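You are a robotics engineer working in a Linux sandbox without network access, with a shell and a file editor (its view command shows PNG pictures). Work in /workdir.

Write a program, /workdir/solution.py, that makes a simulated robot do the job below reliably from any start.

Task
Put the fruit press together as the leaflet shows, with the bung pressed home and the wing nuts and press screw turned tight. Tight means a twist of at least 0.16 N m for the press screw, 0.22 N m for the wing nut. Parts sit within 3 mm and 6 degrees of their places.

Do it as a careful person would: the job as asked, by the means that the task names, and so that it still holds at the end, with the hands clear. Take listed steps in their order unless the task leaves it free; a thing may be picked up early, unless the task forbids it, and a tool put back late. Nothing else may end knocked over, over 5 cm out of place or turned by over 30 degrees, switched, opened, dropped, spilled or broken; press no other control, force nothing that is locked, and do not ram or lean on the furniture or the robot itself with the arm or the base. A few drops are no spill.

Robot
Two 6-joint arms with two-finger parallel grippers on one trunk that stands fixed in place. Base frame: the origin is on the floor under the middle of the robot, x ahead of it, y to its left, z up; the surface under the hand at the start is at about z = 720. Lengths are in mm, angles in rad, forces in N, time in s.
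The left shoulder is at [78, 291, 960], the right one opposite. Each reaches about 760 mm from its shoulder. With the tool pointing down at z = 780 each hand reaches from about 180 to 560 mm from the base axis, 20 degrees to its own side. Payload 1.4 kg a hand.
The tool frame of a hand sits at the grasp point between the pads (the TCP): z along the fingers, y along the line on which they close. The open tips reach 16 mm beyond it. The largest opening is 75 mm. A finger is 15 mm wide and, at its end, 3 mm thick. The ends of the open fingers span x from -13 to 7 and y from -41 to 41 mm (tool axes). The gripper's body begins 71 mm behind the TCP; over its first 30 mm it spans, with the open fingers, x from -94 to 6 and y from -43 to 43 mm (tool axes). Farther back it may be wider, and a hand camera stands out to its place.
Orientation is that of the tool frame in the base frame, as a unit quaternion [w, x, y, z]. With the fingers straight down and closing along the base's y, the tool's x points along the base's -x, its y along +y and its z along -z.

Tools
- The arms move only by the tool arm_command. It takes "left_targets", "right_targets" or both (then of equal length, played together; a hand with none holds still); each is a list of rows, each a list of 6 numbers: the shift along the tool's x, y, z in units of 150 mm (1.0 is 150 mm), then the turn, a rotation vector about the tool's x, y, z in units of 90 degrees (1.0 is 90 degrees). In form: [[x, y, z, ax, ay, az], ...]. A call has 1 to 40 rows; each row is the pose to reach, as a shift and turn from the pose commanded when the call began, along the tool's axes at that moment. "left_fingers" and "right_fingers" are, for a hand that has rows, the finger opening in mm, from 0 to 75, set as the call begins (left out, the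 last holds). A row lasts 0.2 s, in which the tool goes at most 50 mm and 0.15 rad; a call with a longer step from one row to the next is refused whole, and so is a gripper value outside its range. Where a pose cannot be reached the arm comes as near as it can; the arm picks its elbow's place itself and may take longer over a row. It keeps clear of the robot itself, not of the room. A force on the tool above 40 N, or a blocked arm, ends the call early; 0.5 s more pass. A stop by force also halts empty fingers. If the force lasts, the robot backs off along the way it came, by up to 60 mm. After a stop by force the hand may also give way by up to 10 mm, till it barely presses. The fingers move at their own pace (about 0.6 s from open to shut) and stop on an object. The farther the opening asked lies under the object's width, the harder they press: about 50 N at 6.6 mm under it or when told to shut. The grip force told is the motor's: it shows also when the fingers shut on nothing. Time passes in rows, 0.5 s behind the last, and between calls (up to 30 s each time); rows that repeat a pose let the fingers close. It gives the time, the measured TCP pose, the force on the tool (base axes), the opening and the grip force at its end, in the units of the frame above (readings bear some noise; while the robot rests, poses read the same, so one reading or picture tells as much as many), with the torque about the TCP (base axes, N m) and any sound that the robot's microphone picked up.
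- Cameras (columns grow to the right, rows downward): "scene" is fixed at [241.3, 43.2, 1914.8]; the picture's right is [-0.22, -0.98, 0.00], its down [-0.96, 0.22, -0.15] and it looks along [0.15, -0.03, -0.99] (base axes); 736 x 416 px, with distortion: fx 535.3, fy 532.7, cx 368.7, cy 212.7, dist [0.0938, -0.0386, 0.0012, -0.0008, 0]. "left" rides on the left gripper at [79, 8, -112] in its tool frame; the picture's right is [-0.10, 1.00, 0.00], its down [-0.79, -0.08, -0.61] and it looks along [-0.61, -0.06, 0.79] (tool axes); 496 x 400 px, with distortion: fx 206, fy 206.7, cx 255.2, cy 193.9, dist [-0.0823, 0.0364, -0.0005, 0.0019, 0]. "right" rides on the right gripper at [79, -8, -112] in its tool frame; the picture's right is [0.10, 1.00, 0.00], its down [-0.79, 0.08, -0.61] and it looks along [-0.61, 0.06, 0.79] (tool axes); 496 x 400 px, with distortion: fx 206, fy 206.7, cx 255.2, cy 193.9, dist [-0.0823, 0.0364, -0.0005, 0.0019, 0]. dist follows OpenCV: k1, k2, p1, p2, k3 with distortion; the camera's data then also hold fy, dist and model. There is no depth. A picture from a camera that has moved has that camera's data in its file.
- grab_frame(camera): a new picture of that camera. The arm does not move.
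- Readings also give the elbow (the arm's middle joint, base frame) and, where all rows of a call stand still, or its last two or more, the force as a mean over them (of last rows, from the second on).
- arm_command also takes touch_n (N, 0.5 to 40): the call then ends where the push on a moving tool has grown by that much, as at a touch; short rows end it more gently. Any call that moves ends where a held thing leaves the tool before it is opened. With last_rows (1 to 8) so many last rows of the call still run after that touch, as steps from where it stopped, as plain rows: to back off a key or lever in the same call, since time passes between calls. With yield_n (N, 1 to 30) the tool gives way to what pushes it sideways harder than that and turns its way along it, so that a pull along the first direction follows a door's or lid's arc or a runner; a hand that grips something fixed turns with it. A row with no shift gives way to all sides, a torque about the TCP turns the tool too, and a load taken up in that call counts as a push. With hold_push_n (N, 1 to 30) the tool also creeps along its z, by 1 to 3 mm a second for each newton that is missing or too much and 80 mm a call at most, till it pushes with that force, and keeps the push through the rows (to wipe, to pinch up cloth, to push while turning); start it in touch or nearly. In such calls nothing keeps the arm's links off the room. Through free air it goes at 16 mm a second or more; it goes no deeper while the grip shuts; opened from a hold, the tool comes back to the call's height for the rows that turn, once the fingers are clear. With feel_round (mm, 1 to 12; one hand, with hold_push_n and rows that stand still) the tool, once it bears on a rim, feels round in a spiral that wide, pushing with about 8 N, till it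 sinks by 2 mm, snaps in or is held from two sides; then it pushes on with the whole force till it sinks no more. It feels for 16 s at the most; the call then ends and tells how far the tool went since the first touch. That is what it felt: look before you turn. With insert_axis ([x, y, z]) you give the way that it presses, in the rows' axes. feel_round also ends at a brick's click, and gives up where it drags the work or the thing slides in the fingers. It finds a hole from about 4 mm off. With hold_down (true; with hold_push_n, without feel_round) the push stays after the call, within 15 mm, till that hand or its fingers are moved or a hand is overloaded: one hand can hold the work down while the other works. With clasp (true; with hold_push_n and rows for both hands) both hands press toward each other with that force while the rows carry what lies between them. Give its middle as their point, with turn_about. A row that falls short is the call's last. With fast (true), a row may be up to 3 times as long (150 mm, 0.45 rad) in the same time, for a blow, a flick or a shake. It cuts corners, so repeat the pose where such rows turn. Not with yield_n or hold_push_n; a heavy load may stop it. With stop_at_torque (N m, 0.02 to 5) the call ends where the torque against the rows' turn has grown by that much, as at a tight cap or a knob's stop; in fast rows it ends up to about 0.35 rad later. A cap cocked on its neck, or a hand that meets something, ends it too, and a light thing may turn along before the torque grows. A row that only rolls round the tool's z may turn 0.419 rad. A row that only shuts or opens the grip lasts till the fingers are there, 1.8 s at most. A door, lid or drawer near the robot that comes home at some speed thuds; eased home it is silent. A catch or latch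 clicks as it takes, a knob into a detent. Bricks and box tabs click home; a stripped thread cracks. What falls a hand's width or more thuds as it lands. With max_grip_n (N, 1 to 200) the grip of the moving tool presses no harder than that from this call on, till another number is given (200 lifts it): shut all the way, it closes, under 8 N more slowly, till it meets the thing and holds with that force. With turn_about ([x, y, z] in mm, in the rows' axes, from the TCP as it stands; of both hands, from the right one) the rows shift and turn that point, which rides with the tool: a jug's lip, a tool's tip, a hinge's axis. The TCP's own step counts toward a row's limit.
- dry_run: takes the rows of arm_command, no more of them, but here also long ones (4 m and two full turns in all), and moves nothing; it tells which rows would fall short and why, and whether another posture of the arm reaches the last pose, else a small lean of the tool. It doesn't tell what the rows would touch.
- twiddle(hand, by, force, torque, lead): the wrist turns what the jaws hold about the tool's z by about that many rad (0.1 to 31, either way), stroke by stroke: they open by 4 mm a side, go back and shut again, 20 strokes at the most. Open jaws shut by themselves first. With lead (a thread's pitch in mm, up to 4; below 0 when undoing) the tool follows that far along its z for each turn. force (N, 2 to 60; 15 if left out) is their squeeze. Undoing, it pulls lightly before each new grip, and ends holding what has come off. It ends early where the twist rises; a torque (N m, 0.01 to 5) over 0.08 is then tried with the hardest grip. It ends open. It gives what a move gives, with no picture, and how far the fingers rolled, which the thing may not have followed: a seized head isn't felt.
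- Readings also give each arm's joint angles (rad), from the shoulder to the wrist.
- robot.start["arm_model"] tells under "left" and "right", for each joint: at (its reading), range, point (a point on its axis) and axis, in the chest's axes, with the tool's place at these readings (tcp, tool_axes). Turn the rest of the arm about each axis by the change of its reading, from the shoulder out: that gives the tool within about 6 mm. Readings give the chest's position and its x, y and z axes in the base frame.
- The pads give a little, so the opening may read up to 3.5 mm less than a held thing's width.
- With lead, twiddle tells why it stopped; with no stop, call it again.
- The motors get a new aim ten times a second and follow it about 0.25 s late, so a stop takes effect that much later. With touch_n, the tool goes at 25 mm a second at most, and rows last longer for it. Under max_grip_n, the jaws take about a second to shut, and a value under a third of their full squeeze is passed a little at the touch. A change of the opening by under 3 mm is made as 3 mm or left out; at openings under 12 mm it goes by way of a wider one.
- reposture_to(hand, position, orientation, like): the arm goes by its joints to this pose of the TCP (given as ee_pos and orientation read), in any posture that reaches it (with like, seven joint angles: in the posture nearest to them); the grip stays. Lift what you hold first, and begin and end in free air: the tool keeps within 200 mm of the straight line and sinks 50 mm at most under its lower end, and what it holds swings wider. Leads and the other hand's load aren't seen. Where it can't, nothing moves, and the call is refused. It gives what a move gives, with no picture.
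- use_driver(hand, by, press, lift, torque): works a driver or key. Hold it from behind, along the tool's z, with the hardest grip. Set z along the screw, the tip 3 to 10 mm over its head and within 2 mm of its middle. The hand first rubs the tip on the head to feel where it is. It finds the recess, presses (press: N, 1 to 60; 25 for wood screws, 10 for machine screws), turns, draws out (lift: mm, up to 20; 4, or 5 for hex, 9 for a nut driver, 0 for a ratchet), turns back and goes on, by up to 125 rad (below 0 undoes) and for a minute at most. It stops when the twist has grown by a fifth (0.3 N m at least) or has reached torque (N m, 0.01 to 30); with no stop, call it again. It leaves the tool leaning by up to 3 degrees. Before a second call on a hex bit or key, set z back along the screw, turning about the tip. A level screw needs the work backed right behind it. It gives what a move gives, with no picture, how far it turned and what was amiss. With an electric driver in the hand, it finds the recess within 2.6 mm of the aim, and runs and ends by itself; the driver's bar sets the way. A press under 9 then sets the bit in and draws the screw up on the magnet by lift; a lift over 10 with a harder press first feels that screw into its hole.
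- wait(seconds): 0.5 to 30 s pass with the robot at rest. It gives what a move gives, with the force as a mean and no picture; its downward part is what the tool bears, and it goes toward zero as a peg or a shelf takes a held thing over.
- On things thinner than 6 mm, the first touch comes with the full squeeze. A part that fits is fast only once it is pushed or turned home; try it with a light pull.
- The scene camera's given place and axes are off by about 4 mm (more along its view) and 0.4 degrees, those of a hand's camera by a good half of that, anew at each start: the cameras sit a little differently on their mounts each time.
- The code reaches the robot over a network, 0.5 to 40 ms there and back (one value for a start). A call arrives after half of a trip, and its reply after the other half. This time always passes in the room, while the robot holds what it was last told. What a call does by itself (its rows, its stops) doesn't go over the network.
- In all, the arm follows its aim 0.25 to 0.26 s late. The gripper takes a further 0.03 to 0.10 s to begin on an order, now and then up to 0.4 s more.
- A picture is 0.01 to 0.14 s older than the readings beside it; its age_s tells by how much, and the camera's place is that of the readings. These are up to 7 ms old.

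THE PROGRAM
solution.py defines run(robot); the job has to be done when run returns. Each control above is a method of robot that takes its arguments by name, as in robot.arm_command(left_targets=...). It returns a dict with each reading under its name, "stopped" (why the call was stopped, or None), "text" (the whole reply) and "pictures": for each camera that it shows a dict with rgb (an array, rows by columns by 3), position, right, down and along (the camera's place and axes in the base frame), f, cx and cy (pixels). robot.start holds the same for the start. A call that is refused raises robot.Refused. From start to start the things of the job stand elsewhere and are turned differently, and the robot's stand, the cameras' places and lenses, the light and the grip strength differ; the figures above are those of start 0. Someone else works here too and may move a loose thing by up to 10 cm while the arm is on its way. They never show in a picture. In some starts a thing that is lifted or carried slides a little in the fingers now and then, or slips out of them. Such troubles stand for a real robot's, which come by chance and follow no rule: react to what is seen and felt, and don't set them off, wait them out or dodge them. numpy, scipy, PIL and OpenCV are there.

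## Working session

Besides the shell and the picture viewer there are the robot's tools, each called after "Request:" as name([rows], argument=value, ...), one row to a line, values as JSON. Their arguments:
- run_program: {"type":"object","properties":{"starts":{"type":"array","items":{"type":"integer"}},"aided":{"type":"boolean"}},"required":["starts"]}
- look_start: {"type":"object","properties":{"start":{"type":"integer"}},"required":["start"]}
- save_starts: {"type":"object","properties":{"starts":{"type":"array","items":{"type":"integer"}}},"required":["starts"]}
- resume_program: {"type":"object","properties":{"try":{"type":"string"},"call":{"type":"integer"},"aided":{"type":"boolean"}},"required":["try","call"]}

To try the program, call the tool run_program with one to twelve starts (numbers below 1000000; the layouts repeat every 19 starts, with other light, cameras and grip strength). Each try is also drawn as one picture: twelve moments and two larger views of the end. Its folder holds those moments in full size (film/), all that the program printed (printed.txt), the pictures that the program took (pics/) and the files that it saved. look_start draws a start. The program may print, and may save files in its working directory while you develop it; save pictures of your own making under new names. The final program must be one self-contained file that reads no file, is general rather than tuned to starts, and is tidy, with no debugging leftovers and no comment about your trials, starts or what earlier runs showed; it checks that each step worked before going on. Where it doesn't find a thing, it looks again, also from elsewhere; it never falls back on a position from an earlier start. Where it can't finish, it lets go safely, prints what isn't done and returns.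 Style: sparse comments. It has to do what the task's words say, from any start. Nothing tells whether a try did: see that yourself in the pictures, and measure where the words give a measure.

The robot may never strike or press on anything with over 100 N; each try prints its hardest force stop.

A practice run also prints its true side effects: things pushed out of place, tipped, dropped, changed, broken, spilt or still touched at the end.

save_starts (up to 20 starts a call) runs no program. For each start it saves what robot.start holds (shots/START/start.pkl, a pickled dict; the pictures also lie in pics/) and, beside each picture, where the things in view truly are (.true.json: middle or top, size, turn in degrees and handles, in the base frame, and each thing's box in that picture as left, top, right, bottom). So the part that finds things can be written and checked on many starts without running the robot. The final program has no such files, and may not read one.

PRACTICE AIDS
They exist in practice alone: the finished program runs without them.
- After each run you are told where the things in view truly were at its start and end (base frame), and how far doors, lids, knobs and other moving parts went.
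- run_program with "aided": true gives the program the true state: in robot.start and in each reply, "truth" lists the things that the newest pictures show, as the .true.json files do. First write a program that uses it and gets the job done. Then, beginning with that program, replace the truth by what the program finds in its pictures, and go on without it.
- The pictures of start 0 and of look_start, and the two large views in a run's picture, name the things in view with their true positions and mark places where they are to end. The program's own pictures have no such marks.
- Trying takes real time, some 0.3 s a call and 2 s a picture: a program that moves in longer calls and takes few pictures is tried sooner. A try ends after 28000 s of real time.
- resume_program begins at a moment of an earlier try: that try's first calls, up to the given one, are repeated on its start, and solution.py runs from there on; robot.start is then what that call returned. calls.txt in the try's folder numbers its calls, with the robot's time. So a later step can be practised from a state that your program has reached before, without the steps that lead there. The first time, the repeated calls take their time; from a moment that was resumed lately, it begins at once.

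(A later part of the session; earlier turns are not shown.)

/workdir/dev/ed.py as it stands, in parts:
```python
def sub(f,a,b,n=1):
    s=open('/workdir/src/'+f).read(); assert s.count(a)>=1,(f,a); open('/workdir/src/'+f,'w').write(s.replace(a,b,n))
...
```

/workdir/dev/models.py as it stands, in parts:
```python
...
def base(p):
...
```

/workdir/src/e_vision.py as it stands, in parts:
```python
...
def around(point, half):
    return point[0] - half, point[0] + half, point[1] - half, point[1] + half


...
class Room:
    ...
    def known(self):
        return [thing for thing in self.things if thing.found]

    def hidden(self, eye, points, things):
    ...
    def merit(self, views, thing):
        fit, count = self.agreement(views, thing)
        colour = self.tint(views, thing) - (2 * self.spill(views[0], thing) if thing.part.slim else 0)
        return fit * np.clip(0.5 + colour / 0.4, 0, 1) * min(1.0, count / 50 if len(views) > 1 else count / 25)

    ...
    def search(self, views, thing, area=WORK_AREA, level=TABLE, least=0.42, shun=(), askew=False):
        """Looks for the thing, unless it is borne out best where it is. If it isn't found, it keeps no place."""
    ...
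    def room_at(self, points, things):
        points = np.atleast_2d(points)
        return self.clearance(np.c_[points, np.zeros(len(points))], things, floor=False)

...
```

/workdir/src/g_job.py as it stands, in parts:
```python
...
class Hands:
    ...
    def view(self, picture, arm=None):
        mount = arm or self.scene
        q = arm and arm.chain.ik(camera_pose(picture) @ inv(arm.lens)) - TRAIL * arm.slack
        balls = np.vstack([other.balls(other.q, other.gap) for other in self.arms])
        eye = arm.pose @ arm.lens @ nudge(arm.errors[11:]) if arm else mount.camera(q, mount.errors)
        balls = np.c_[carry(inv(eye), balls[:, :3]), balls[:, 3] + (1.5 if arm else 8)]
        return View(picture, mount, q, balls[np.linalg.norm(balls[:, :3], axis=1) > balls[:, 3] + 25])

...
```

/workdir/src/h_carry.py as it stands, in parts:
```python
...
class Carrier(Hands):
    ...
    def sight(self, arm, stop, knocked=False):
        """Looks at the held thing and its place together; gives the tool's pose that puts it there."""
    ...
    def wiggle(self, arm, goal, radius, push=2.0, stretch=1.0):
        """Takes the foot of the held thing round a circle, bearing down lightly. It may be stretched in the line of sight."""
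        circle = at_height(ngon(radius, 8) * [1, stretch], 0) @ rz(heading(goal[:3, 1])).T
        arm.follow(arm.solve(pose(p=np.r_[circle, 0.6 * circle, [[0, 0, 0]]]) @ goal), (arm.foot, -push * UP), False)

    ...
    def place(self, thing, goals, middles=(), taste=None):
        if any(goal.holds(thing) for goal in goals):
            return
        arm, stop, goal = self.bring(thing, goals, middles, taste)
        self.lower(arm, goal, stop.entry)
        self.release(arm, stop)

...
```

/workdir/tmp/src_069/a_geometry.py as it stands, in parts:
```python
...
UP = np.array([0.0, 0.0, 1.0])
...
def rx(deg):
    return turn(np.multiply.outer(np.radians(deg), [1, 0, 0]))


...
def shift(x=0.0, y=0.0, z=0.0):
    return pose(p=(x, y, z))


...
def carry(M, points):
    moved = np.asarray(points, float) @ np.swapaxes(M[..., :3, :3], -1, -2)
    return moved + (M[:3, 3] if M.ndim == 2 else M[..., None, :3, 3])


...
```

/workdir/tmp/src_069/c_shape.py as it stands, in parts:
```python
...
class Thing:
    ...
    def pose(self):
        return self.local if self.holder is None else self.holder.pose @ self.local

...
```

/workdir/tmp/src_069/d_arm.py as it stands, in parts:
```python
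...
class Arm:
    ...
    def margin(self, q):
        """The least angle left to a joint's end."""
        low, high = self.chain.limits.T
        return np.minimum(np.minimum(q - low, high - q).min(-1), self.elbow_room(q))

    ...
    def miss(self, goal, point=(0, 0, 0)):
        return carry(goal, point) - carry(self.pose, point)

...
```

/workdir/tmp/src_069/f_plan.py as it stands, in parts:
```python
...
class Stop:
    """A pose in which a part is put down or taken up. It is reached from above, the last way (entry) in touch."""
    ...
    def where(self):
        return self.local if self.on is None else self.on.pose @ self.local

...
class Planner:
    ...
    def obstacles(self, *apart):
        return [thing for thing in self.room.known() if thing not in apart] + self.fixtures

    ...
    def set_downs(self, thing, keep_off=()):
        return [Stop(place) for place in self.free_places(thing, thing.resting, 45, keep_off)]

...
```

```bash
cd /workdir; cat src/f_plan.py src/i_turn.py
```

```text
# ---------------------------------------------------------------- planning

# Where on the pads a part is taken (tool x and z), and what that costs.
BITES = ((-2, 3, 0.0), (0, 8, 0.15), (3, 11.5, 0.5), (0, 11.5, 0.5))
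NO_WAY = 1e3
ABOVE_ALL = TABLE + 135
NEAR_EDGE = 300.0
SPARE, PINCH_SPARE = 14.0, 9.0


def fingertips(gap):
    """The corners of the fingers' ends and of the gripper's body, in the tool frame."""
    half = np.asarray(gap, float)[..., None, None] / 2
    corners = np.array([[8, 2, 16], [-5, 2, 16], [-94, 26, -48.0]]) + half * [0, 1, 0]
    return np.concatenate([corners, corners * [1, -1, 1]], -2)


def grasps_of(part, holds, room, arm):
    """All ways to take a part by these holds: tool poses in its frame, widths and costs."""
    poses, widths, costs = [], [], []
    spins = pose(pointing(0, np.arange(-180, 180, 5.0)))
    for (frame, width, cost), flip, (x, z, extra) in itertools.product(holds, (0, 180), BITES):
        ways = frame @ pose(rz(flip)) @ spins @ shift(-x, 0, -z)
        hand = arm.hand_balls(width + 10)
        balls = np.concatenate([carry(ways, hand[:, :3]), np.tile(hand[:, 3:], (len(ways), 1, 1))], -1)
        ways = ways[room.clearance(balls, [Thing(part, np.eye(4))], 4, floor=False) > 2.9]
        poses += list(ways)
        widths += [width] * len(ways)
        costs += [cost + extra] * len(ways)
    return np.array(poses), np.array(widths), np.array(costs)


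def pinches_of(thing):
    """Ways to pinch a slim thing anyhow as it lies, also with the hand leaned sideways."""
    yaw, lean, tilt = grid(np.arange(0, 360, 7.5), (-30, -20, -10, 0, 10, 20, 30), np.arange(-30, 60, 5)).T
    points = (carry(thing.pose, np.r_[thing.part.corners, thing.part.points]) - thing.middle) @ rz(yaw)
    points *= np.abs(points[..., :1]) < 22
    low, high = points.min(1), points.max(1)
    widths, centres = (high - low)[:, 1], thing.middle + (rz(yaw) @ (low + high)[..., None])[..., 0] / 2
    tools = pose(rz(yaw) @ rx(lean) @ pointing(0, tilt), centres) @ shift(-1.5, 0, -11.5)
    lift = thing.corners[:, 2].min() + 2 - carry(tools, fingertips(widths + PINCH_SPARE))[..., 2].min(1)
    tools[:, 2, 3] += np.maximum(lift, 0)
    costs, usable = (widths - widths.min()) / 25 + (lean / 40) ** 2 + np.maximum(lift, 0) / 6, (lift < 7) & (widths < 62)
    return inv(thing.pose) @ tools[usable], widths[usable], costs[usable]


class Stop:
    """A pose in which a part is put down or taken up. It is reached from above, the last way (entry) in touch."""

    def __init__(self, local, on=None, entry=0.0, lands=None, cost=0.0, spare=8.0, peek=None, back=0.0):
        self.local, self.on, self.entry, self.cost, self.spare = local, on, entry, cost, spare
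        self.lands, self.peek, self.back = lands, peek, back

    @property
    def where(self):
        return self.local if self.on is None else self.on.pose @ self.local

    def holds(self, thing):
        """Whether the thing is here already."""
        if not thing.found or self.on is None or thing.holder is not self.on:
            return False
        error = (thing.pose - (self.where if self.lands is None else self.lands))[:3, 3]
        return np.linalg.norm(error[:2]) < 2 and error[2] < 3 and slant(thing.pose) < 5

    @property
    def rise(self):
        return max(self.entry + 24, ABOVE_ALL - self.where[2, 3])


class Planner:
    def __init__(self, room):
        self.room, self.grasps, self.shunned = room, {}, []
        trunk = Part("trunk", None, 0, 0)
        trunk.slab(*2 * (TRUNK[:2] + 9), 0, TRUNK[2] - TABLE, 0, 0)
        self.fixtures = [Thing(trunk.finish(), on_table(0, 0))]

    def obstacles(self, *apart):
        return [thing for thing in self.room.known() if thing not in apart] + self.fixtures

    def clearance(self, arm, q, gap):
        """How far the arm and its load keep from all things, and from the height to which any loose thing reaches."""
        balls = arm.balls(q, gap)[..., :-13, :]
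        links = arm.link_balls(q)[..., 5:, :]
        if arm.cargo:
            part = arm.cargo.part
            points = carry(arm.tool(q) @ arm.cargo.local, np.r_[part.corners, part.spots])
            balls = np.concatenate([balls, np.concatenate([points, 0 * points[..., :1]], -1)], -2)
        balls = np.concatenate([balls, links], -2)
        above = (balls[..., 2] - balls[..., 3]).min(-1) - ABOVE_ALL + 45
        return np.minimum(self.room.clearance(balls, self.obstacles(arm.cargo), 30.0), above)

    def route(self, arm, goal, gap):
        """Corners of a way in joint space that keeps off everything."""
        start, lift = arm.q, np.array([0, -1, 0, 1, 0, 0.0])
        low, high = arm.chain.limits.T + [[0.08], [-0.08]]
        rooms = self.clearance(arm, np.array([start, goal]), gap)
        ends = arm.chain.fk(np.array([start, goal]))

        def clear(corners, most):
            for a, b in zip([start, *corners], corners):
                path = np.linspace(a, b, int(np.abs(b - a).max() / 0.05) + 3)
                apart = np.linalg.norm(arm.chain.fk(path)[:, None, :2, 3] - ends[:, :2, 3], axis=-1)
                need = np.minimum((rooms - 2 + 0.15 * apart).min(1), most)
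                if (self.clearance(arm, path, gap) < need).any():
                    return False
            return True

        def length(corners):
            return np.linalg.norm(np.diff([start, *corners], axis=0) * [3, 3, 2, 1, 1, 0.7], axis=1).sum()

        def climbs(q):
            straight = arm.chain.ik(pose(p=np.outer([40, 80, 120], UP)) @ arm.chain.fk(q))
            steps = [[]] + [list(straight[:k + 1]) for k in np.flatnonzero(arm.margin(straight) > 0.03)]
            return steps + [way + [np.clip([q, *way][-1] + by * lift, low, high)] for way in steps[:3] for by in (0.12, 0.3)]

        rng, ups, downs = np.random.default_rng(0), climbs(start), [way[::-1] + [goal] for way in climbs(goal)]
        ways = sorted((up + down for up in ups for down in downs), key=length)
        middles = np.clip((start + goal) / 2 + 0.35 * lift + rng.normal(0, [0.25, 0.25, 0.3, 0.4, 0.3, 0.5], (120, 6)), low, high)
        ways += sorted((ups[rng.integers(len(ups))] + [q] + downs[rng.integers(len(downs))]
                        for q in middles[middles[:, 2] > 0.5]), key=length)
        for most, corners in itertools.product((22, 10), ways):
            if clear(corners, most):
                return corners
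        raise Failed("no free way for the arm")

    def way_out(self, thing):
        """The least shift along the table after which the thing can be lifted past what overhangs it."""
        points, others = carry(thing.pose, thing.part.points), self.obstacles(thing)
        if thing.holder is None:
            for distance in (0, 8, 16, 24, 32, 40):
                shifts = at_height(ngon(distance, 12), 0)
                lifts = (points + shifts[:, None])[:, None] + np.outer(np.arange(3, 45, 8), UP)[:, None]
                rooms = [self.room.room_at(lift.reshape(-1, 3), others) for lift in lifts[:12 if distance else 1]]
                if max(rooms) > (3 if distance else 0):
                    return shifts[np.argmax(rooms)]
        return np.zeros(3)

    def slides(self, thing, farthest):
        """For each direction, the shifts along the table that are open to the thing, with the room that they gain."""
        points, others = carry(thing.pose, thing.part.points), self.obstacles(thing)
        first = self.room.room_at(points, others)
        for direction in at_height(ngon(1, 24), 0):
            steps = []
            for way in np.outer(np.arange(8, farthest + 1, 8), direction):
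                room = self.room.room_at(points + way, others)
                if room < min(first - 1, 3) or thing.middle[0] + way[0] < NEAR_EDGE:
                    break
                steps.append((min(room, 25) - first - 0.1 * np.linalg.norm(way), way))
            if steps:
                yield steps

    def roomier(self, thing):
        """Places close by with more room, to which the thing can be slid."""
        steps = sorted(itertools.chain(*self.slides(thing, 40)), key=lambda step: -step[0])
        return [Stop(pose(p=way) @ thing.pose) for _, way in steps[:3]]

    def rakes(self, thing, stave):
        """How an upright stave can shift the thing to more room, best first: its first pose and its way."""
        options, others = [], self.obstacles(thing, stave)
        for steps, aside in itertools.product(self.slides(thing, 96), (0, -4, 4, -7, 7)):
            ahead = unit(steps[0][1])
            start = thing.middle + ahead * (((thing.corners - thing.middle) @ ahead).min() - 13)
            start = pose(rz(heading(ahead)), np.r_[start[:2], thing.corners[:, 2].min() + 3]) @ shift(y=aside)
            for gain, way in [(0, -8 * ahead), (0, 0 * ahead), *steps]:
                if self.room.room_at(carry(start, stave.part.points) + way + 8 * ahead, others) < 2.5:
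                    break
                options.append((gain - 0.2 * abs(aside), start, way + 8 * ahead))
        return [option[1:] for option in sorted(options, key=lambda option: -option[0]) if option[0] > 4]

    def way_cost(self, stop, way, arm, tools):
        """What it costs to go on along the table from these tool poses."""
        cost = np.zeros(len(tools))
        for moved in (pose(p=way) @ tools, pose(p=way / 2) @ tools):
            cost += self.reach_cost(arm, moved, stop.rise)
            free = cost < NO_WAY
            if free.any():
                cost[free] += self.crowd_cost(arm, moved[free], np.full(free.sum(), 20), stop, [])
        return cost

    def free_places(self, thing, lie, step=45, keep_off=()):
        """For each turn of the thing, lying so, its poses on the open table that suit the one arm, the other and both."""
        y0, y1 = self.room.area[2:]
        spots = at_height(grid(np.arange(NEAR_EDGE + 20, 520, 20), np.arange(y0 + 120, y1 - 120, 20)), TABLE + 20)
        reaches = np.array([np.abs(np.linalg.norm((spots - arm.chain.shoulder)[:, :2], axis=1) - 340) for arm in self.room.arms])
        lie = pose(p=-np.r_[carry(lie, thing.part.middle)[:2], carry(lie, thing.part.corners)[:, 2].min()]) @ lie
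        bulk = thing.part.middle + grid(*(span(half, 30) for half in thing.part.halves))
        footprint, places = np.unique((carry(lie, bulk) * [1, 1, 0]).round(), axis=0), []
        for yaw in range(0, 360, step):
            points = spots[:, None] + footprint @ rz(yaw).T
            rooms = self.room.clearance(np.dstack([points, 0 * points[..., 0]]), self.obstacles(thing), 95, floor=False)
            usable = (rooms > 25) & (points[..., 0].min(1) > NEAR_EDGE)
            for point in keep_off:
                rooms -= 3 * np.maximum(170 - np.linalg.norm((points - point)[..., :2], axis=2).min(1), 0)
            best = {np.argmax(np.where(usable, rooms - 0.3 * reach, -np.inf)) for reach in (*reaches, reaches.max(0))}
            places += [on_table(*spots[k, :2], yaw) @ lie for k in best if usable[k]]
        return places

    def set_downs(self, thing, keep_off=()):
        return [Stop(place) for place in self.free_places(thing, thing.resting, 45, keep_off)]

    def lay_downs(self, thing):
        return [Stop(place, spare=12) for place in self.free_places(thing, thing.part.rests[-1][0], 30)]

    def reach_cost(self, arm, tools, rise):
        cost = 0.0
        for height in (0, rise):
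            margin = arm.margin(arm.solve(shift(z=height) @ tools, exact=False))
            cost = np.maximum(cost, np.where(margin < 0.07, NO_WAY, 4 * np.maximum(0.35 - margin, 0) ** 2 / 0.35))
        return cost

    def crowd_cost(self, arm, tools, gaps, stop, apart, least=1.0):
        """What the nearness of other things costs on the way back and up from these tool poses, and for the view."""
        cost, heights = np.zeros(len(tools)), np.r_[0, np.arange(12, stop.rise + 20, 25).clip(None, stop.rise)]
        for back, height in itertools.product(np.unique([0, stop.back]), heights):
            open_ = np.flatnonzero(cost < NO_WAY)
            if len(open_):
                lifted = pose(p=height * UP - back * unit(tools[open_, :3, 2] * [1, 1, 0])) @ tools[open_]
                balls = arm.balls(arm.solve(lifted, exact=False), gaps[open_], lifted)
                room = self.room.clearance(np.delete(balls, np.s_[-13:-8], 1), self.obstacles(*apart), 20, floor=False)
                floor = (balls[..., 2] - balls[..., 3]).min(1) - TABLE
                price = 1.5 * (1 - room / 20) ** 3 + np.maximum(1 - floor / 4, 0)
                cost[open_] = np.maximum(cost[open_], np.where((room < least) | (floor < 1.5 * (least - 1)), NO_WAY, price))
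        ahead = carry(shift(z=25) @ tools @ arm.lens, [[0, 0, 30]])
        view = self.room.clearance(np.dstack([ahead, 0 * ahead[..., 0]]), self.obstacles(*apart), 45, floor=False)
        return cost + 1.5 * (1 - view / 45)

    def plan(self, thing, goals, middles=(), taste=None, rough=False):
        """The first carry of the cheapest chain of carries: its cost, arm, grasp, width and where it ends."""
        part, arms, pinched = thing.part, self.room.arms, rough and thing.part.slim
        if (part, rough) not in self.grasps:
            self.grasps[part, rough] = grasps_of(part, part.holds + part.pinches * rough, self.room, arms[0])
        poses, widths, costs = pinches_of(thing) if pinched else self.grasps[part, rough]
        holder = thing.holder if thing.holder in arms else None
        if holder:
            poses, widths, costs = np.r_[poses, [inv(thing.local)]], np.r_[widths, holder.gap + 2], np.r_[costs, 0]
        n = len(poses)
        stops = [Stop(thing.pose, spare=PINCH_SPARE if pinched else SPARE), *middles, *goals]
        ends = np.arange(len(stops)) > len(middles)
        puts = [stop.where for stop in stops]
        takes = [where if stop.lands is None else stop.lands for stop, where in zip(stops, puts)]
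        edge = np.array([[8, 0, 16, 1], [-5, 0, 16, 1], [-94, 0, -48, 1], [100, 0, -125, 1.0]]).T

        def first_guess(where, stop):
            tools = where @ poses
            above = (tools[:, 2] @ edge).min(1) > TABLE - 0.5
            cost = np.full((len(arms), n), NO_WAY)
            for row, arm in zip(cost, arms):
                row[above] = self.reach_cost(arm, tools[above], stop.rise)
                for tool in [tool for user, tool in self.shunned if user is arm]:
                    near = np.linalg.norm(tools[:, :3, 3] - tool[:3, 3], axis=1) < 20
                    row += 0.7 * near * ((tools[:, :3, :3] * tool[:3, :3]).sum((1, 2)) > 2.9)
            return cost.ravel()

        table = np.full((2, len(stops), len(arms) * n), NO_WAY)
        for i, stop in enumerate(stops):
            if i:
                table[1, i] = first_guess(puts[i], stop) + stop.cost
            if i and not ends[i]:
                table[0, i] = table[1, i] - stop.cost if stop.lands is None else first_guess(takes[i], stop)
            elif i and taste:
                table[1, i] += np.concatenate([taste(arm, puts[i] @ poses) for arm in arms])
        if not holder:
            table[0, 0] = first_guess(takes[0], stops[0])
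        checked = table >= NO_WAY
        if holder:
            table[0, 1:, n - 1::n] = NO_WAY
            table[0, 0, arms.index(holder) * n + n - 1] = 0
        holding = np.tile(costs, len(arms)) + 2.0
        for _ in range(400):
            reached, chains = np.where(np.arange(len(stops)), NO_WAY, 0.0), []
            for _ in range(3 if middles else 1):
                lifted = reached[:, None] + table[0]
                held = lifted.min(0) + holding
                total = held + table[1]
                reached = total.min(1)
                chains.append((np.where(ends, reached, 2 * NO_WAY), total, lifted))
            last = int(np.argmin([chain[0].min() for chain in chains]))
            cost, i = chains[last][0].min(), chains[last][0].argmin()
            if cost >= NO_WAY:
                return None
            sure = True
            for _, total, lifted in chains[last::-1]:
                g, end = total[i].argmin(), i
                i = lifted[:, g].argmin()
                merit = lifted[i] + holding + table[1, end]
                for side, row in ((0, i), (1, end)):
                    if not checked[side, row, g]:
                        sure = False
                        batch = np.argsort(np.where(checked[side, row], 2 * NO_WAY, merit))[:120]
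                        batch = batch[~checked[side, row, batch] & (merit[batch] < NO_WAY)]
                        checked[side, row, batch] = True
                        for k, arm in enumerate(arms):
                            own = batch[batch // n == k]
                            tools = (takes, puts)[side][row] @ poses[own % n]
                            gaps = widths[own % n] + (stops[row].spare if side else stops[0].spare)
                            table[side, row, own] += self.crowd_cost(arm, tools, gaps, stops[row], [thing])
            if sure:
                dbg("plan", thing.part.name, float(cost), "carries", last + 1, arms[g // n], "tilts", tilt_of(takes[0] @ poses[g % n]), tilt_of(puts[end] @ poses[g % n]), "width", widths[g % n], "to", puts[end])
                return cost, arms[g // n], poses[g % n], widths[g % n], stops[end]
        return None


# ---------------------------------------------------------------- turning

BITE, TIGHT, TIGHT_PUSH = 0.1, 0.3, 9.0
CRANK, BAR = 33.0, 92.4


def clockwise(point, deg, pitch=0.0):
    """The motion of a right-hand thread that stands upright at the point."""
    return pose(rz(-deg), point - np.multiply.outer(deg, UP) * pitch / 360) @ pose(p=-point)


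class Turner(Carrier):
    def captive(self, arm):
        """Whether the foot of the held thing is kept from going to and fro."""
        here, places = arm.pose, []
        for way in (5, -5):
            arm.follow([arm.solve(here @ shift(y=way))], free=False, rest=2)
            places.append(carry(arm.pose, arm.foot))
        dbg("  play", places[0] - places[1])
        return np.linalg.norm(places[0] - places[1]) < 4.5

    def enter(self, arm, stop, goal):
        """Sets the held thing into a narrow seat, feeling for it in a spiral with the lightest touch."""
        share = np.linspace(0, 1, 36)
        for radius in (2.0, 3.0, 4.0, 3.0, 5.0):
            mouth = shift(z=stop.entry) @ goal
            arm.line(shift(z=-3) @ mouth, 4, free=False)
            dbg("  down", arm.miss(mouth, arm.foot))
            if arm.miss(mouth, arm.foot)[2] < 4:
                centre = np.clip(0.5 * arm.miss(mouth, arm.foot), -2, 2) * [1, 1, 0]
                spiral = rz(1260 * share) @ [radius, 0, 0] * np.sqrt(share)[:, None] - np.outer(3 + 2 * share, UP)
                arm.follow(arm.solve(pose(p=centre + spiral) @ mouth), free=False)
                dbg("  felt", arm.miss(mouth, arm.foot))
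            self.wiggle(arm, shift(z=-min(stop.entry, 10)) @ mouth, 1.5, 2.0)
            dbg("  pushed", arm.miss(mouth, arm.foot))
            *aside, depth = arm.miss(mouth, arm.foot)
            if min(stop.entry / 4, 4) < depth and np.linalg.norm(aside) < 7 and (depth > 7 or self.captive(arm)):
                arm.line(goal, 6, free=False)
                self.wiggle(arm, goal, 1.0, 3.0)
                dbg("  home", arm.miss(mouth, arm.foot))
                return goal
            arm.line(shift(z=HOVER) @ mouth, 6, free=False)
            goal = self.sight(arm, stop, knocked=True)
            arm.settle(shift(z=stop.entry + HOVER) @ goal, 0.7, arm.foot)
        raise Failed(f"the {arm.cargo.part.name} doesn't go in")

    def press(self, arm, goal):
        """Presses the held thing down, harder and harder. Tells whether it snapped in."""
        arm.heard, force = [], 2.0
        while force < 41 and arm.force[2] < 32 and arm.miss(goal, arm.foot)[2] < 7 and not arm.heard:
            force += 3
            arm.follow([arm.solve(goal)] * 2, (arm.foot, -force * UP), False)
            dbg("  press", force, arm.miss(goal, arm.foot), arm.force)
        arm.follow([arm.solve(goal)] * 5, (arm.foot, np.outer([-1.1, -1.1, -0.7, -0.4, -0.1], force * UP)), False)
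        return bool(arm.heard)

    def gauge(self, arm, thing, sure=False, least=0.25):
        """Finds how a part stands on its thread; unless sure of its turn, it tries all turns."""
        room, view, first, results = self.room, self.look(arm, self.base), thing.pose, []
        for yaw in range(0, 180, 15):
            thing.put(first @ pose(rz(yaw)), thing.holder)
            spins, heights = grid(span(6, 3), span(thing.part.pitch + 1, 0.8)).T
            room.choose([view], thing, thing.pose @ pose(rz(spins), np.outer(heights, UP)), 1.0)
            room.adjust([view], {thing: spread(z=1.5, az=3)}, reaches=(2, 1.5))
            results.append((room.agreement([view], thing)[0], thing.local))
            if sure and results[0][0] > 0.5:
                break
        fit, thing.local = max(results, key=lambda result: result[0])
        dbg("  gauge", thing, fit, room.tint([view], thing), len(results))
        dbg_view(room, view)
        if fit < least:
            thing.lose()
            raise Failed(f"the {thing.part.name} is not on its thread")

    def stroke_room(self, arm, tools, thing):
        """How far clockwise the arm can turn these tool poses about the thing."""
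        paths = clockwise(thing.pose[:3, 3], np.arange(0, 181, 7.5)) @ tools[:, None]
        free = arm.margin(arm.solve(np.array([paths, shift(z=15) @ paths]), exact=False)).min(0) > 0.1
        if free.any():
            hand = arm.hand_balls(60)
            hand = hand[hand[:, 2] < -10]
            balls = np.dstack([carry(paths[free], hand[:, :3]), np.tile(hand[:, 3], (free.sum(), 1))])
            free[free] = self.room.clearance(balls, self.planner.obstacles(thing), 5) > 3
        return np.cumprod(free, 1)[:, 1:].sum(1) * 7.5

    def purchase(self, thing, twists):
        """Which of these holds on a part on its thread gives the longest stroke: arm, grasp and width."""
        options, tilts = [], np.arange(5, 51, 5.0)
        for arm, (frame, width), flip in itertools.product(self.arms, twists, (0, 180)):
            grasps = frame @ pose(pointing(flip, tilts)) @ pose(p=-TIP)
            angles = self.stroke_room(arm, thing.pose @ grasps, thing)
            far = np.linalg.norm(arm.pose[:3, 3] - thing.middle) > 150
            options += [(min(angle, 150 if len(twists) > 1 else 35) - abs(tilt - 15) / 2 - 20 * far, arm, grasp, width)
                        for angle, tilt, grasp in zip(angles, tilts, grasps) if angle > 10]
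        if not options:
            return self.purchase(thing, thing.part.twists) if len(twists) == 1 else None
        return max(options, key=lambda option: option[0])[1:]

    def stroke(self, arm, thing, step, push, running, most):
        """Turns the gripped part step by step, till the twist has grown by most. Tells the twists felt."""
        first, axis, gap, angle, twists = arm.pose, thing.pose[:3, 3], arm.gap, 0.0, [running]
        reach = max(self.stroke_room(arm, first[None], thing)[0], 15)
        while angle < reach and twists[-1] < running + most:
            end = min(angle + (step if twists[-1] < running + BITE else 5), reach)
            path = clockwise(axis, np.linspace(angle, end, int((end - angle) / 7.6) + 2)[1:], thing.part.pitch) @ first
            arm.follow(arm.solve(path), (TIP, -push * UP), False)
            dbg("  twist", end, arm.torque[2], np.degrees(displacement(arm.pose, path[-1])[5]), arm.gap)
            if abs(arm.gap - gap) > 0.8:
                break
            angle = end
            twists.append(arm.torque[2])
        turned = -heading(arm.pose[:3, :3] @ first[:3, :3].T @ [1, 0, 0]) % 360
        thing.put(clockwise(axis, turned if turned < 270 else 0, thing.part.pitch) @ thing.pose, thing.holder)
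        return twists[1:], twists[-1] < running + BITE and angle == reach

    def wind(self, nut, seat):
        """Turns a nut down to the seat's height, by the tips and by the hub in turn, then tight by the tips."""
        history, smooth, left, unfelt, stalls = [], True, nut.pose[2, 3] - seat, 1, 0
        for _ in range(60):
            hold = self.purchase(nut, nut.part.twists[:2 if smooth or left > 4.5 else 1])
            if hold is None:
                raise Failed("the wing nut is out of reach")
            arm, grasp, width = hold
            above, by_tips = shift(z=12) @ nut.pose @ grasp, width == nut.part.twists[0][1]
            dbg("STROKE", arm, tilt_of(above), width)
            back = wrap(heading(above[:3, 1]) - heading(arm.pose[:3, 1]) - 90) + 90
            path = arm.solve(clockwise(nut.middle, back * np.linspace(0.9, 0, 10)) @ above)
            if np.linalg.norm(arm.miss(above)) < 40 and arm.margin(path).min() > 0.04 and np.abs(path[0] - arm.q).max() < 0.8:
                arm.sweep(path, fingers=62)
            else:
                self.travel(arm, arm.solve(shift(z=8) @ above), 62)
            self.gauge(arm, nut, smooth, 0.15 + 0.1 * unfelt)
            if np.linalg.norm(displacement(above, nut.pose @ grasp)[3:]) > 0.15:
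                continue
            left, running = nut.pose[2, 3] - seat, np.median(history) if len(history) > 2 else 0.15
            arm.line(nut.pose @ grasp, 8, free=False)
            arm.settle(nut.pose @ grasp, 1.5, TIP, 2, free=False)
            arm.relax(0, max_grip_n=200)
            dbg("  gap", arm.gap, arm.miss(nut.pose @ grasp, TIP))
            twists, step = [], 6 if left < 4.5 and not smooth else 180 if left > 3 else 30 if left > 1.5 else 12
            unfelt = 0 if abs(arm.gap + 1.1 - width) < 1.3 else unfelt + 1
            if not unfelt:
                twists, smooth = self.stroke(arm, nut, step, 3.0 * (left > 6), running, 1.5 * TIGHT if by_tips else BITE)
                arm.relax()
            arm.fingers(62)
            if by_tips and max(twists, default=0) > running + TIGHT:
                stalls += 1
                if left < (2 if stalls == 1 else 4.5):
                    return arm.line(shift(z=15) @ arm.pose, 8, free=False)
            elif smooth:
                stalls = 0
            history += twists if smooth else []
        raise Failed("the wing nut doesn't get tight")

    def crank_attitude(self, centre):
        """The arm and the turn of its hand with which the closed fingertips go round the centre best."""
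        ring = centre + np.vstack([at_height(ngon(CRANK + 10, 6), z) for z in (-10, 10)])
        yaw, tilt = grid(np.arange(-90, 91, 10), np.arange(15, 66, 5)).T
        options = []
        for arm in self.arms:
            stack = arm.solve(pose(pointing(yaw, tilt)[:, None], ring) @ pose(p=-TIP), exact=False)
            margin = arm.margin(stack).min(1)
            cost = tilt / 10 + 15 * np.maximum(0.35 - margin, 0) ** 2 + 0.5 * np.abs(stack[:, 0, 4] - np.pi / 2)
            options += [(cost[k], arm, pointing(yaw[k], tilt[k])) for k in np.flatnonzero(margin > 0.08)]
        if not options:
            raise Failed("the screw is out of reach")
        return min(options, key=lambda option: option[0])[1:]

    def crank(self, screw, seat):
        """Turns the screw down to the seat's height and tight, with the closed fingertips on its bar."""
        def tip_at(angle, height):
            return pose(R, centre + rz(angle) @ [CRANK, 0, 0] + np.multiply.outer(height + BAR - 7, UP)) @ pose(p=-TIP)

        stalls, arm = 0, None
        for _ in range(16):
            other, R = self.crank_attitude(carry(screw.pose, BAR * UP))
            centre = (screw.pose[:3, 3] + 6 * R[:, 2]) * [1, 1, 0]
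            near = heading(-R[:, 2])
            above = pose(p=-20 * unit(R[:, 2] * [1, 1, 0]) + 28 * UP) @ tip_at(near, screw.pose[2, 3])
            if other is arm:
                arm.line(above, 20)
            else:
                arm = other
                self.travel(arm, arm.solve(above), 0)
            self.gauge(arm, screw)
            angle, height = near + wrap(heading(screw.pose[:3, 0]) + 90 - near, 180), screw.pose[2, 3]
            if stalls and height < seat + (2.5 if stalls == 1 else 6):
                return
            dbg("CRANK", arm, tilt_of(pose(R)), angle, height - seat)
            arm.line(tip_at(angle, height + 28), 20)
            arm.line(tip_at(angle, height), 10)
            force, sink, stop = 1.0, 0.0, max(height - 12, seat + 2) if height > seat + 4 else height - 4
            while height > stop and force < TIGHT_PUSH:
                step = 180 if height > seat + 3 and force < 4 and not stalls else 20
                angles = angle - np.linspace(0, step, step // 20 + 1)[1:]
                heights = height - (angle - angles) * screw.part.pitch / 360
                path, pushes = tip_at(angles, heights), force * rz(angles) @ [0, -1, 0]
                arm.follow(arm.solve(shift(z=sink) @ path), (TIP, pushes), False)
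                lag = wrap(heading(carry(arm.pose, TIP) - centre) - angles[-1])
                give = arm.chain.jacobian(arm.q, carry(arm.pose, TIP))[:3].T @ rz(angles[-1]) @ [0, -1, 0]
                force = max(force + 0.7 * np.radians(lag) * CRANK / (1e-3 * give ** 2 @ (1 / STIFFNESS)), 0.5)
                sink = np.clip(sink + 0.5 * arm.miss(path[-1], TIP)[2], -8, 4)
                dbg("  crank", wrap(angles[-1]), heights[-1] - seat, "lag", lag, "force", force, arm.miss(path[-1], TIP), np.linalg.norm((carry(arm.pose, TIP) - screw.pose[:3, 3])[:2]), arm.force)
                angle, height = angles[-1] + lag, heights[-1] + lag * screw.part.pitch / 360
            stalls = stalls + 1 if force >= TIGHT_PUSH else 0
            arm.relax()
            arm.line(tip_at(angle + 15, height + 28), 10, free=False)
            screw.put(shift(z=height - screw.pose[2, 3]) @ screw.pose, screw.holder)
        raise Failed("the press screw doesn't get tight")
```

```bash
cd /workdir; cat > dev/lint.py <<'E'
import ast, re, collections
src = open('/workdir/solution.py').read()
tree = ast.parse(src)
for f in ast.walk(tree):
    if isinstance(f, ast.FunctionDef):
        st = collections.Counter(); ld = collections.Counter()
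        for n in ast.walk(f):
            if isinstance(n, ast.Name):
                (st if isinstance(n.ctx, ast.Store) else ld)[n.id] += 1
        args = [a.arg for a in f.args.args if a.arg != 'self']
        un = [k for k in list(st) + args if not ld[k] and k != '_']
        if un: print('unused', f.name, un)
names = collections.Counter(re.findall(r'[A-Za-z_]\w*', src))
print('once:', [k for k, v in names.items() if v == 1 and any(isinstance(n, (ast.FunctionDef, ast.ClassDef)) and n.name == k for n in ast.walk(tree))])
st = collections.Counter(); ld = collections.Counter()
for n in ast.walk(tree):
    if isinstance(n, ast.Attribute):
        (st if isinstance(n.ctx, ast.Store) else ld)[n.attr] += 1
print('attrs never read:', [k for k in st if not ld[k]])
top = [t.id for n in tree.body if isinstance(n, ast.Assign) for x in n.targets for t in ast.walk(x) if isinstance(t, ast.Name)]
print('consts unused:', [k for k in top if names[k] < 2])
print('longest lines:', sorted((len(l) for l in src.splitlines()), reverse=True)[:20])
print('comments:', [l.strip() for l in src.splitlines() if '#' in l and '-----' not in l])
E
python3 dev/lint.py
```

```text
unused upright_hand ['arm']
unused camera ['q']
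unused follow ['aim']
once: ['run']
attrs never read: ['period']
consts unused: []
longest lines: [146, 133, 133, 132, 132, 131, 130, 129, 129, 128, 127, 126, 126, 126, 125, 124, 124, 124, 123, 123]
comments: ['# Angles for each N m of load: the friction that it adds, and by how much the motors overbear it.', '# Brightness, red to green and green to blue, as logarithms against the table: middle and spread.', '# A nut that has rolled onto one wing is gripped as if it lay level.', '# Where on the pads a part is taken (tool x and z), and what that costs.', "# Tool place, heading and tilt of the left hand's first looks; the right hand's are their mirror image."]
```

```bash
cd /workdir; awk 'length>125 && !/^ *dbg/ {print FILENAME":"FNR": "$0}' src/*.py; grep -n 'period' src/c_shape.py | head
```

```text
src/e_vision.py:172:                 hits += ((weight > 0.05) * (lined_up > 0.5 * np.linalg.norm(grain, axis=1)) * np.exp(-(gap / 0.9) ** 4)).sum()
src/e_vision.py:415:         rng, first, results = np.random.default_rng(0), shift(z=4) @ thing.pose, [(1.2 * self.merit(views, thing), thing.local)]
src/e_vision.py:453:             if merit > best[0] and not afloat and self.room_at(carry(thing.pose, thing.part.spots), taken) > (-3 if askew else -1.5):
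src/f_plan.py:120:         middles = np.clip((start + goal) / 2 + 0.35 * lift + rng.normal(0, [0.25, 0.25, 0.3, 0.4, 0.3, 0.5], (120, 6)), low, high)
src/f_plan.py:186:         reaches = np.array([np.abs(np.linalg.norm((spots - arm.chain.shoulder)[:, :2], axis=1) - 340) for arm in self.room.arms])
src/g_job.py:204:             options += [(price, arm, q, eye) for price, q, eye in zip(cost[usable], stack[usable], carry(tools[usable], [arm.lens[:3, 3]])[:, 0])]
src/g_job.py:268:         return any(ledge.found and room.search([view], thing, around(ledge.middle, half), ledge.pose[2, 3] + height, 0.45, refuted)
src/h_carry.py:14:         hidden = room.hidden(view.eye, carry(thing.pose, thing.part.spots), [other for other in room.known() if other is not thing])
src/h_carry.py:98:             self.place(blockers[0], self.planner.set_downs(blockers[0], [thing.middle, best[-1].where[:3, 3], self.base.middle]))
src/h_carry.py:209:         """Takes the foot of the held thing round a circle, bearing down lightly. It may be stretched in the line of sight."""
src/h_carry.py:238:                 self.wiggle(arm, pose(p=drift + max(left - 4, -2) * UP) @ goal, radius, stretch=1.8 if on_rim and radius > 2 else 1)
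src/i_turn.py:130:             if np.linalg.norm(arm.miss(above)) < 40 and arm.margin(path).min() > 0.04 and np.abs(path[0] - arm.q).max() < 0.8:
src/j_steps.py:57:         loose = [stave for stave in staves if stave.holder is not self.cage or np.linalg.norm((stave.pose - seat)[:2, 3]) < 10]
src/j_steps.py:131:             goals = [Stop(place @ pose(rx(side * lean), 8.4 * np.sin(np.radians(lean)) * UP), None, 0, place, cost, spare, back=lean)
8:    def __init__(self, name, colour, period, face, weight=0.0):
9:        self.name, self.colour, self.period, self.weight = name, colour, period, weight
14:        self.rests = [(np.eye(4), period, face)]
69:    def rest(self, R, period, face):
73:        self.rests.append((pose(R, -np.r_[(low + high)[:2] / 2, low[2]]), period, face))
```

```bash
cd /workdir; grep -n '\.period' dev/*.py exp/*.py | head -3; PYTHONPATH=dev python3 - <<'E'
from ed import *
sub('c_shape.py','self.name, self.colour, self.period, self.weight = name, colour, period, weight','self.name, self.colour, self.weight = name, colour, weight')
sub('e_vision.py','''                hits += ((weight > 0.05) * (lined_up > 0.5 * np.linalg.norm(grain, axis=1)) * np.exp(-(gap / 0.9) ** 4)).sum()
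''','''                clear = (weight > 0.05) & (lined_up > 0.5 * np.linalg.norm(grain, axis=1))
                hits += clear @ np.exp(-(gap / 0.9) ** 4)
''')
sub('e_vision.py','''        rng, first, results = np.random.default_rng(0), shift(z=4) @ thing.pose, [(1.2 * self.merit(views, thing), thing.local)]
''','''        rng, first = np.random.default_rng(0), shift(z=4) @ thing.pose
        results = [(1.2 * self.merit(views, thing), thing.local)]
''')
sub('e_vision.py','''            if merit > best[0] and not afloat and self.room_at(carry(thing.pose, thing.part.spots), taken) > (-3 if askew else -1.5):
''','''            sunk = self.room_at(carry(thing.pose, thing.part.spots), taken) <= (-3 if askew else -1.5)
            if merit > best[0] and not afloat and not sunk:
''')
sub('f_plan.py','''        middles = np.clip((start + goal) / 2 + 0.35 * lift + rng.normal(0, [0.25, 0.25, 0.3, 0.4, 0.3, 0.5], (120, 6)), low, high)
''','''        detours = 0.35 * lift + rng.normal(0, [0.25, 0.25, 0.3, 0.4, 0.3, 0.5], (120, 6))
        middles = np.clip((start + goal) / 2 + detours, low, high)
''')
sub('f_plan.py','''        reaches = np.array([np.abs(np.linalg.norm((spots - arm.chain.shoulder)[:, :2], axis=1) - 340) for arm in self.room.arms])
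''','''        shoulders = np.array([[arm.chain.shoulder] for arm in self.room.arms])
        reaches = np.abs(np.linalg.norm((spots - shoulders)[..., :2], axis=2) - 340)
''')
sub('g_job.py','''            options += [(price, arm, q, eye) for price, q, eye in zip(cost[usable], stack[usable], carry(tools[usable], [arm.lens[:3, 3]])[:, 0])]
''','''            eyes = (tools @ arm.lens)[:, :3, 3]
            options += [(cost[k], arm, stack[k], eyes[k]) for k in np.flatnonzero(usable)]
''')
sub('g_job.py','''        return any(ledge.found and room.search([view], thing, around(ledge.middle, half), ledge.pose[2, 3] + height, 0.45, refuted)
                   for ledge, height, half in ledges[:3 if thing.part.small else 1])
''','''        return any(room.search([view], thing, around(ledge.middle, half), ledge.pose[2, 3] + height, 0.45, refuted)
                   for ledge, height, half in ledges[:3 if thing.part.small else 1] if ledge.found)
''')
sub('h_carry.py','''        hidden = room.hidden(view.eye, carry(thing.pose, thing.part.spots), [other for other in room.known() if other is not thing])
''','''        hidden = room.hidden(view.eye, carry(thing.pose, thing.part.spots), self.planner.obstacles(thing))
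''')
sub('h_carry.py','''            self.place(blockers[0], self.planner.set_downs(blockers[0], [thing.middle, best[-1].where[:3, 3], self.base.middle]))
''','''            keep_off = [thing.middle, best[-1].where[:3, 3], self.base.middle]
            self.place(blockers[0], self.planner.set_downs(blockers[0], keep_off))
''')
sub('h_carry.py','''"""Takes the foot of the held thing round a circle, bearing down lightly. It may be stretched in the line of sight."""''','''"""Takes the foot of the held thing round a circle, or an oval along the line of sight, bearing down lightly."""''')
sub('h_carry.py','''                self.wiggle(arm, pose(p=drift + max(left - 4, -2) * UP) @ goal, radius, stretch=1.8 if on_rim and radius > 2 else 1)
''','''                centre = pose(p=drift + max(left - 4, -2) * UP) @ goal
                self.wiggle(arm, centre, radius, stretch=1.8 if on_rim and radius > 2 else 1)
''')
sub('i_turn.py','''            if np.linalg.norm(arm.miss(above)) < 40 and arm.margin(path).min() > 0.04 and np.abs(path[0] - arm.q).max() < 0.8:
''','''            near = np.linalg.norm(arm.miss(above)) < 40 and np.abs(path[0] - arm.q).max() < 0.8
            if near and arm.margin(path).min() > 0.04:
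''')
sub('j_steps.py','''        loose = [stave for stave in staves if stave.holder is not self.cage or np.linalg.norm((stave.pose - seat)[:2, 3]) < 10]
''','''        loose = [stave for stave in staves
                 if stave.holder is not self.cage or np.linalg.norm((stave.pose - seat)[:2, 3]) < 10]
''')
sub('j_steps.py','''            goals = [Stop(place @ pose(rx(side * lean), 8.4 * np.sin(np.radians(lean)) * UP), None, 0, place, cost, spare, back=lean)
''','''            goals = [Stop(place @ pose(rx(side * lean), 8.4 * np.sin(np.radians(lean)) * UP),
                          lands=place, cost=cost, spare=spare, back=lean)
''')
E
./build.sh final; python3 dev/lint.py | head -8; ./build.sh e1; cat dev/t106.py; cd dev; python3 - <<'E'
import lib, numpy as np
print([k for k in dir(lib) if not k.startswith('_')][-5:])
E
```

```text
2694 solution.py
unused upright_hand ['arm']
unused camera ['q']
unused follow ['aim']
once: ['run']
attrs never read: []
consts unused: []
longest lines: [125, 124, 124, 124, 123, 123, 122, 122, 122, 121, 121, 121, 120, 120, 120, 120, 120, 120, 120, 120]
comments: ['# Angles for each N m of load: the friction that it adds, and by how much the motors overbear it.', '# Brightness, red to green and green to blue, as logarithms against the table: middle and spread.', '# A nut that has rolled onto one wing is gripped as if it lay level.', '# Where on the pads a part is taken (tool x and z), and what that costs.', "# Tool place, heading and tilt of the left hand's first looks; the right hand's are their mirror image."]
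2842 solution.py
from lib import *
class Done(BaseException): pass
def stop(s,views=()):
    for v in views: print('  ',v.mount.side,'%.2f'%s.room.agreement([v],*[t for t in s.room.known() if t is not s.leaflet])[0],'base %.2f'%s.room.agreement([v],s.base)[0], displacement(v.camera(v.mount.errors),v.pose)*np.repeat([1,57.3],3))
    raise Done
Hands.find=stop
run,st=int(sys.argv[1]),int(sys.argv[2])
h=job(run,st); DEV['log']=io.StringIO()
try: h.survey()
except Done: pass
print('\n'.join(l for l in DEV['log'].getvalue().split('\n') if 'fits' in l)); print(fmt(h))
['turn', 'types', 'unit', 'upright_hand', 'wrap']
```

```bash
cd /workdir/dev; timeout 500 python3 t106.py 69 66 2>&1 | tail -22 | cut -c1-400
```

```text
   scene 0.69 base 0.56 [-0. -0. -0.  0.  0. -0.]
   scene 0.69 base 0.56 [ 0. -0.  0. -0. -0.  0.]
   left 0.61 base 0.60 [ 0.16  0.18 -0.11 -0.02  0.01  0.02]
   left 0.63 base 0.65 [ 0.2  -0.28 -0.16  0.01 -0.02  0.01]
   left 0.69 base 0.66 [-0.05  0.1  -0.24  0.02 -0.01 -0.05]
   left 0.68 base 0.61 [-0.4  -0.17  0.15 -0.01  0.03  0.02]
   left 0.72 base 0.61 [-0.14  0.2   0.4  -0.02  0.01 -0.01]
   right 0.73 base 0.67 [ 0.07 -0.07 -0.43 -0.04 -0.    0.02]
   right 0.69 base 0.67 [ 0.21 -0.66 -0.16  0.14 -0.06 -0.01]
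   right 0.67 base 0.66 [ 0.08 -0.68  0.22  0.07  0.01 -0.07]
   right 0.77 base 0.75 [ 0.07  0.56 -0.33 -0.07 -0.04 -0.  ]
   right 0.76 base 0.63 [-0.29  0.87  0.45 -0.08  0.01  0.04]
25/11 40   fits left [0.71 0.73 0.71 0.75 0.74] 0
25/11 40   fits right [0.79 0.71 0.74 0.78 0.77] 0
25/11 40   fits left [0.7  0.73 0.71 0.75 0.74] 0
25/11 40   fits right [0.79 0.71 0.74 0.78 0.77] 0
base[493.9 -40.4 720.4 yaw 0.3 slant 0.0] rack[540.1 -295.5 720.1 yaw 0.2 slant 0.0] basket cage[539.9 190.8 719.6 yaw 63.0 slant 0.0] cross beam[353.3 -91.0 720.2 yaw 98.0 slant 0.0] press ram[353.1 143.7 719.9 yaw -7.1 slant 0.0] strainer disc[354.3 315.3 720.0 yaw -0.1 slant 0.0] block[389.9 -371.4 720.0 yaw 0.3 slant 0.0] bung[448.5 -391.0 728.9 yaw -173.6 slant 90.0] leaflet[708.8 99.1 720.0 
  left [ 4.88 -2.04 -0.89  0.07 -0.64 -0.16  0.07  0.11  1.5   1.29  0.4  -0.49  0.51 -1.99 -0.05 -0.05 -0.03]
  right [ 6.22 -5.85 -3.42 -0.05 -1.22 -0.06  0.26  0.12  1.27 -1.57  2.53  3.94  2.84  2.55 -0.1   0.09  0.1 ]
```

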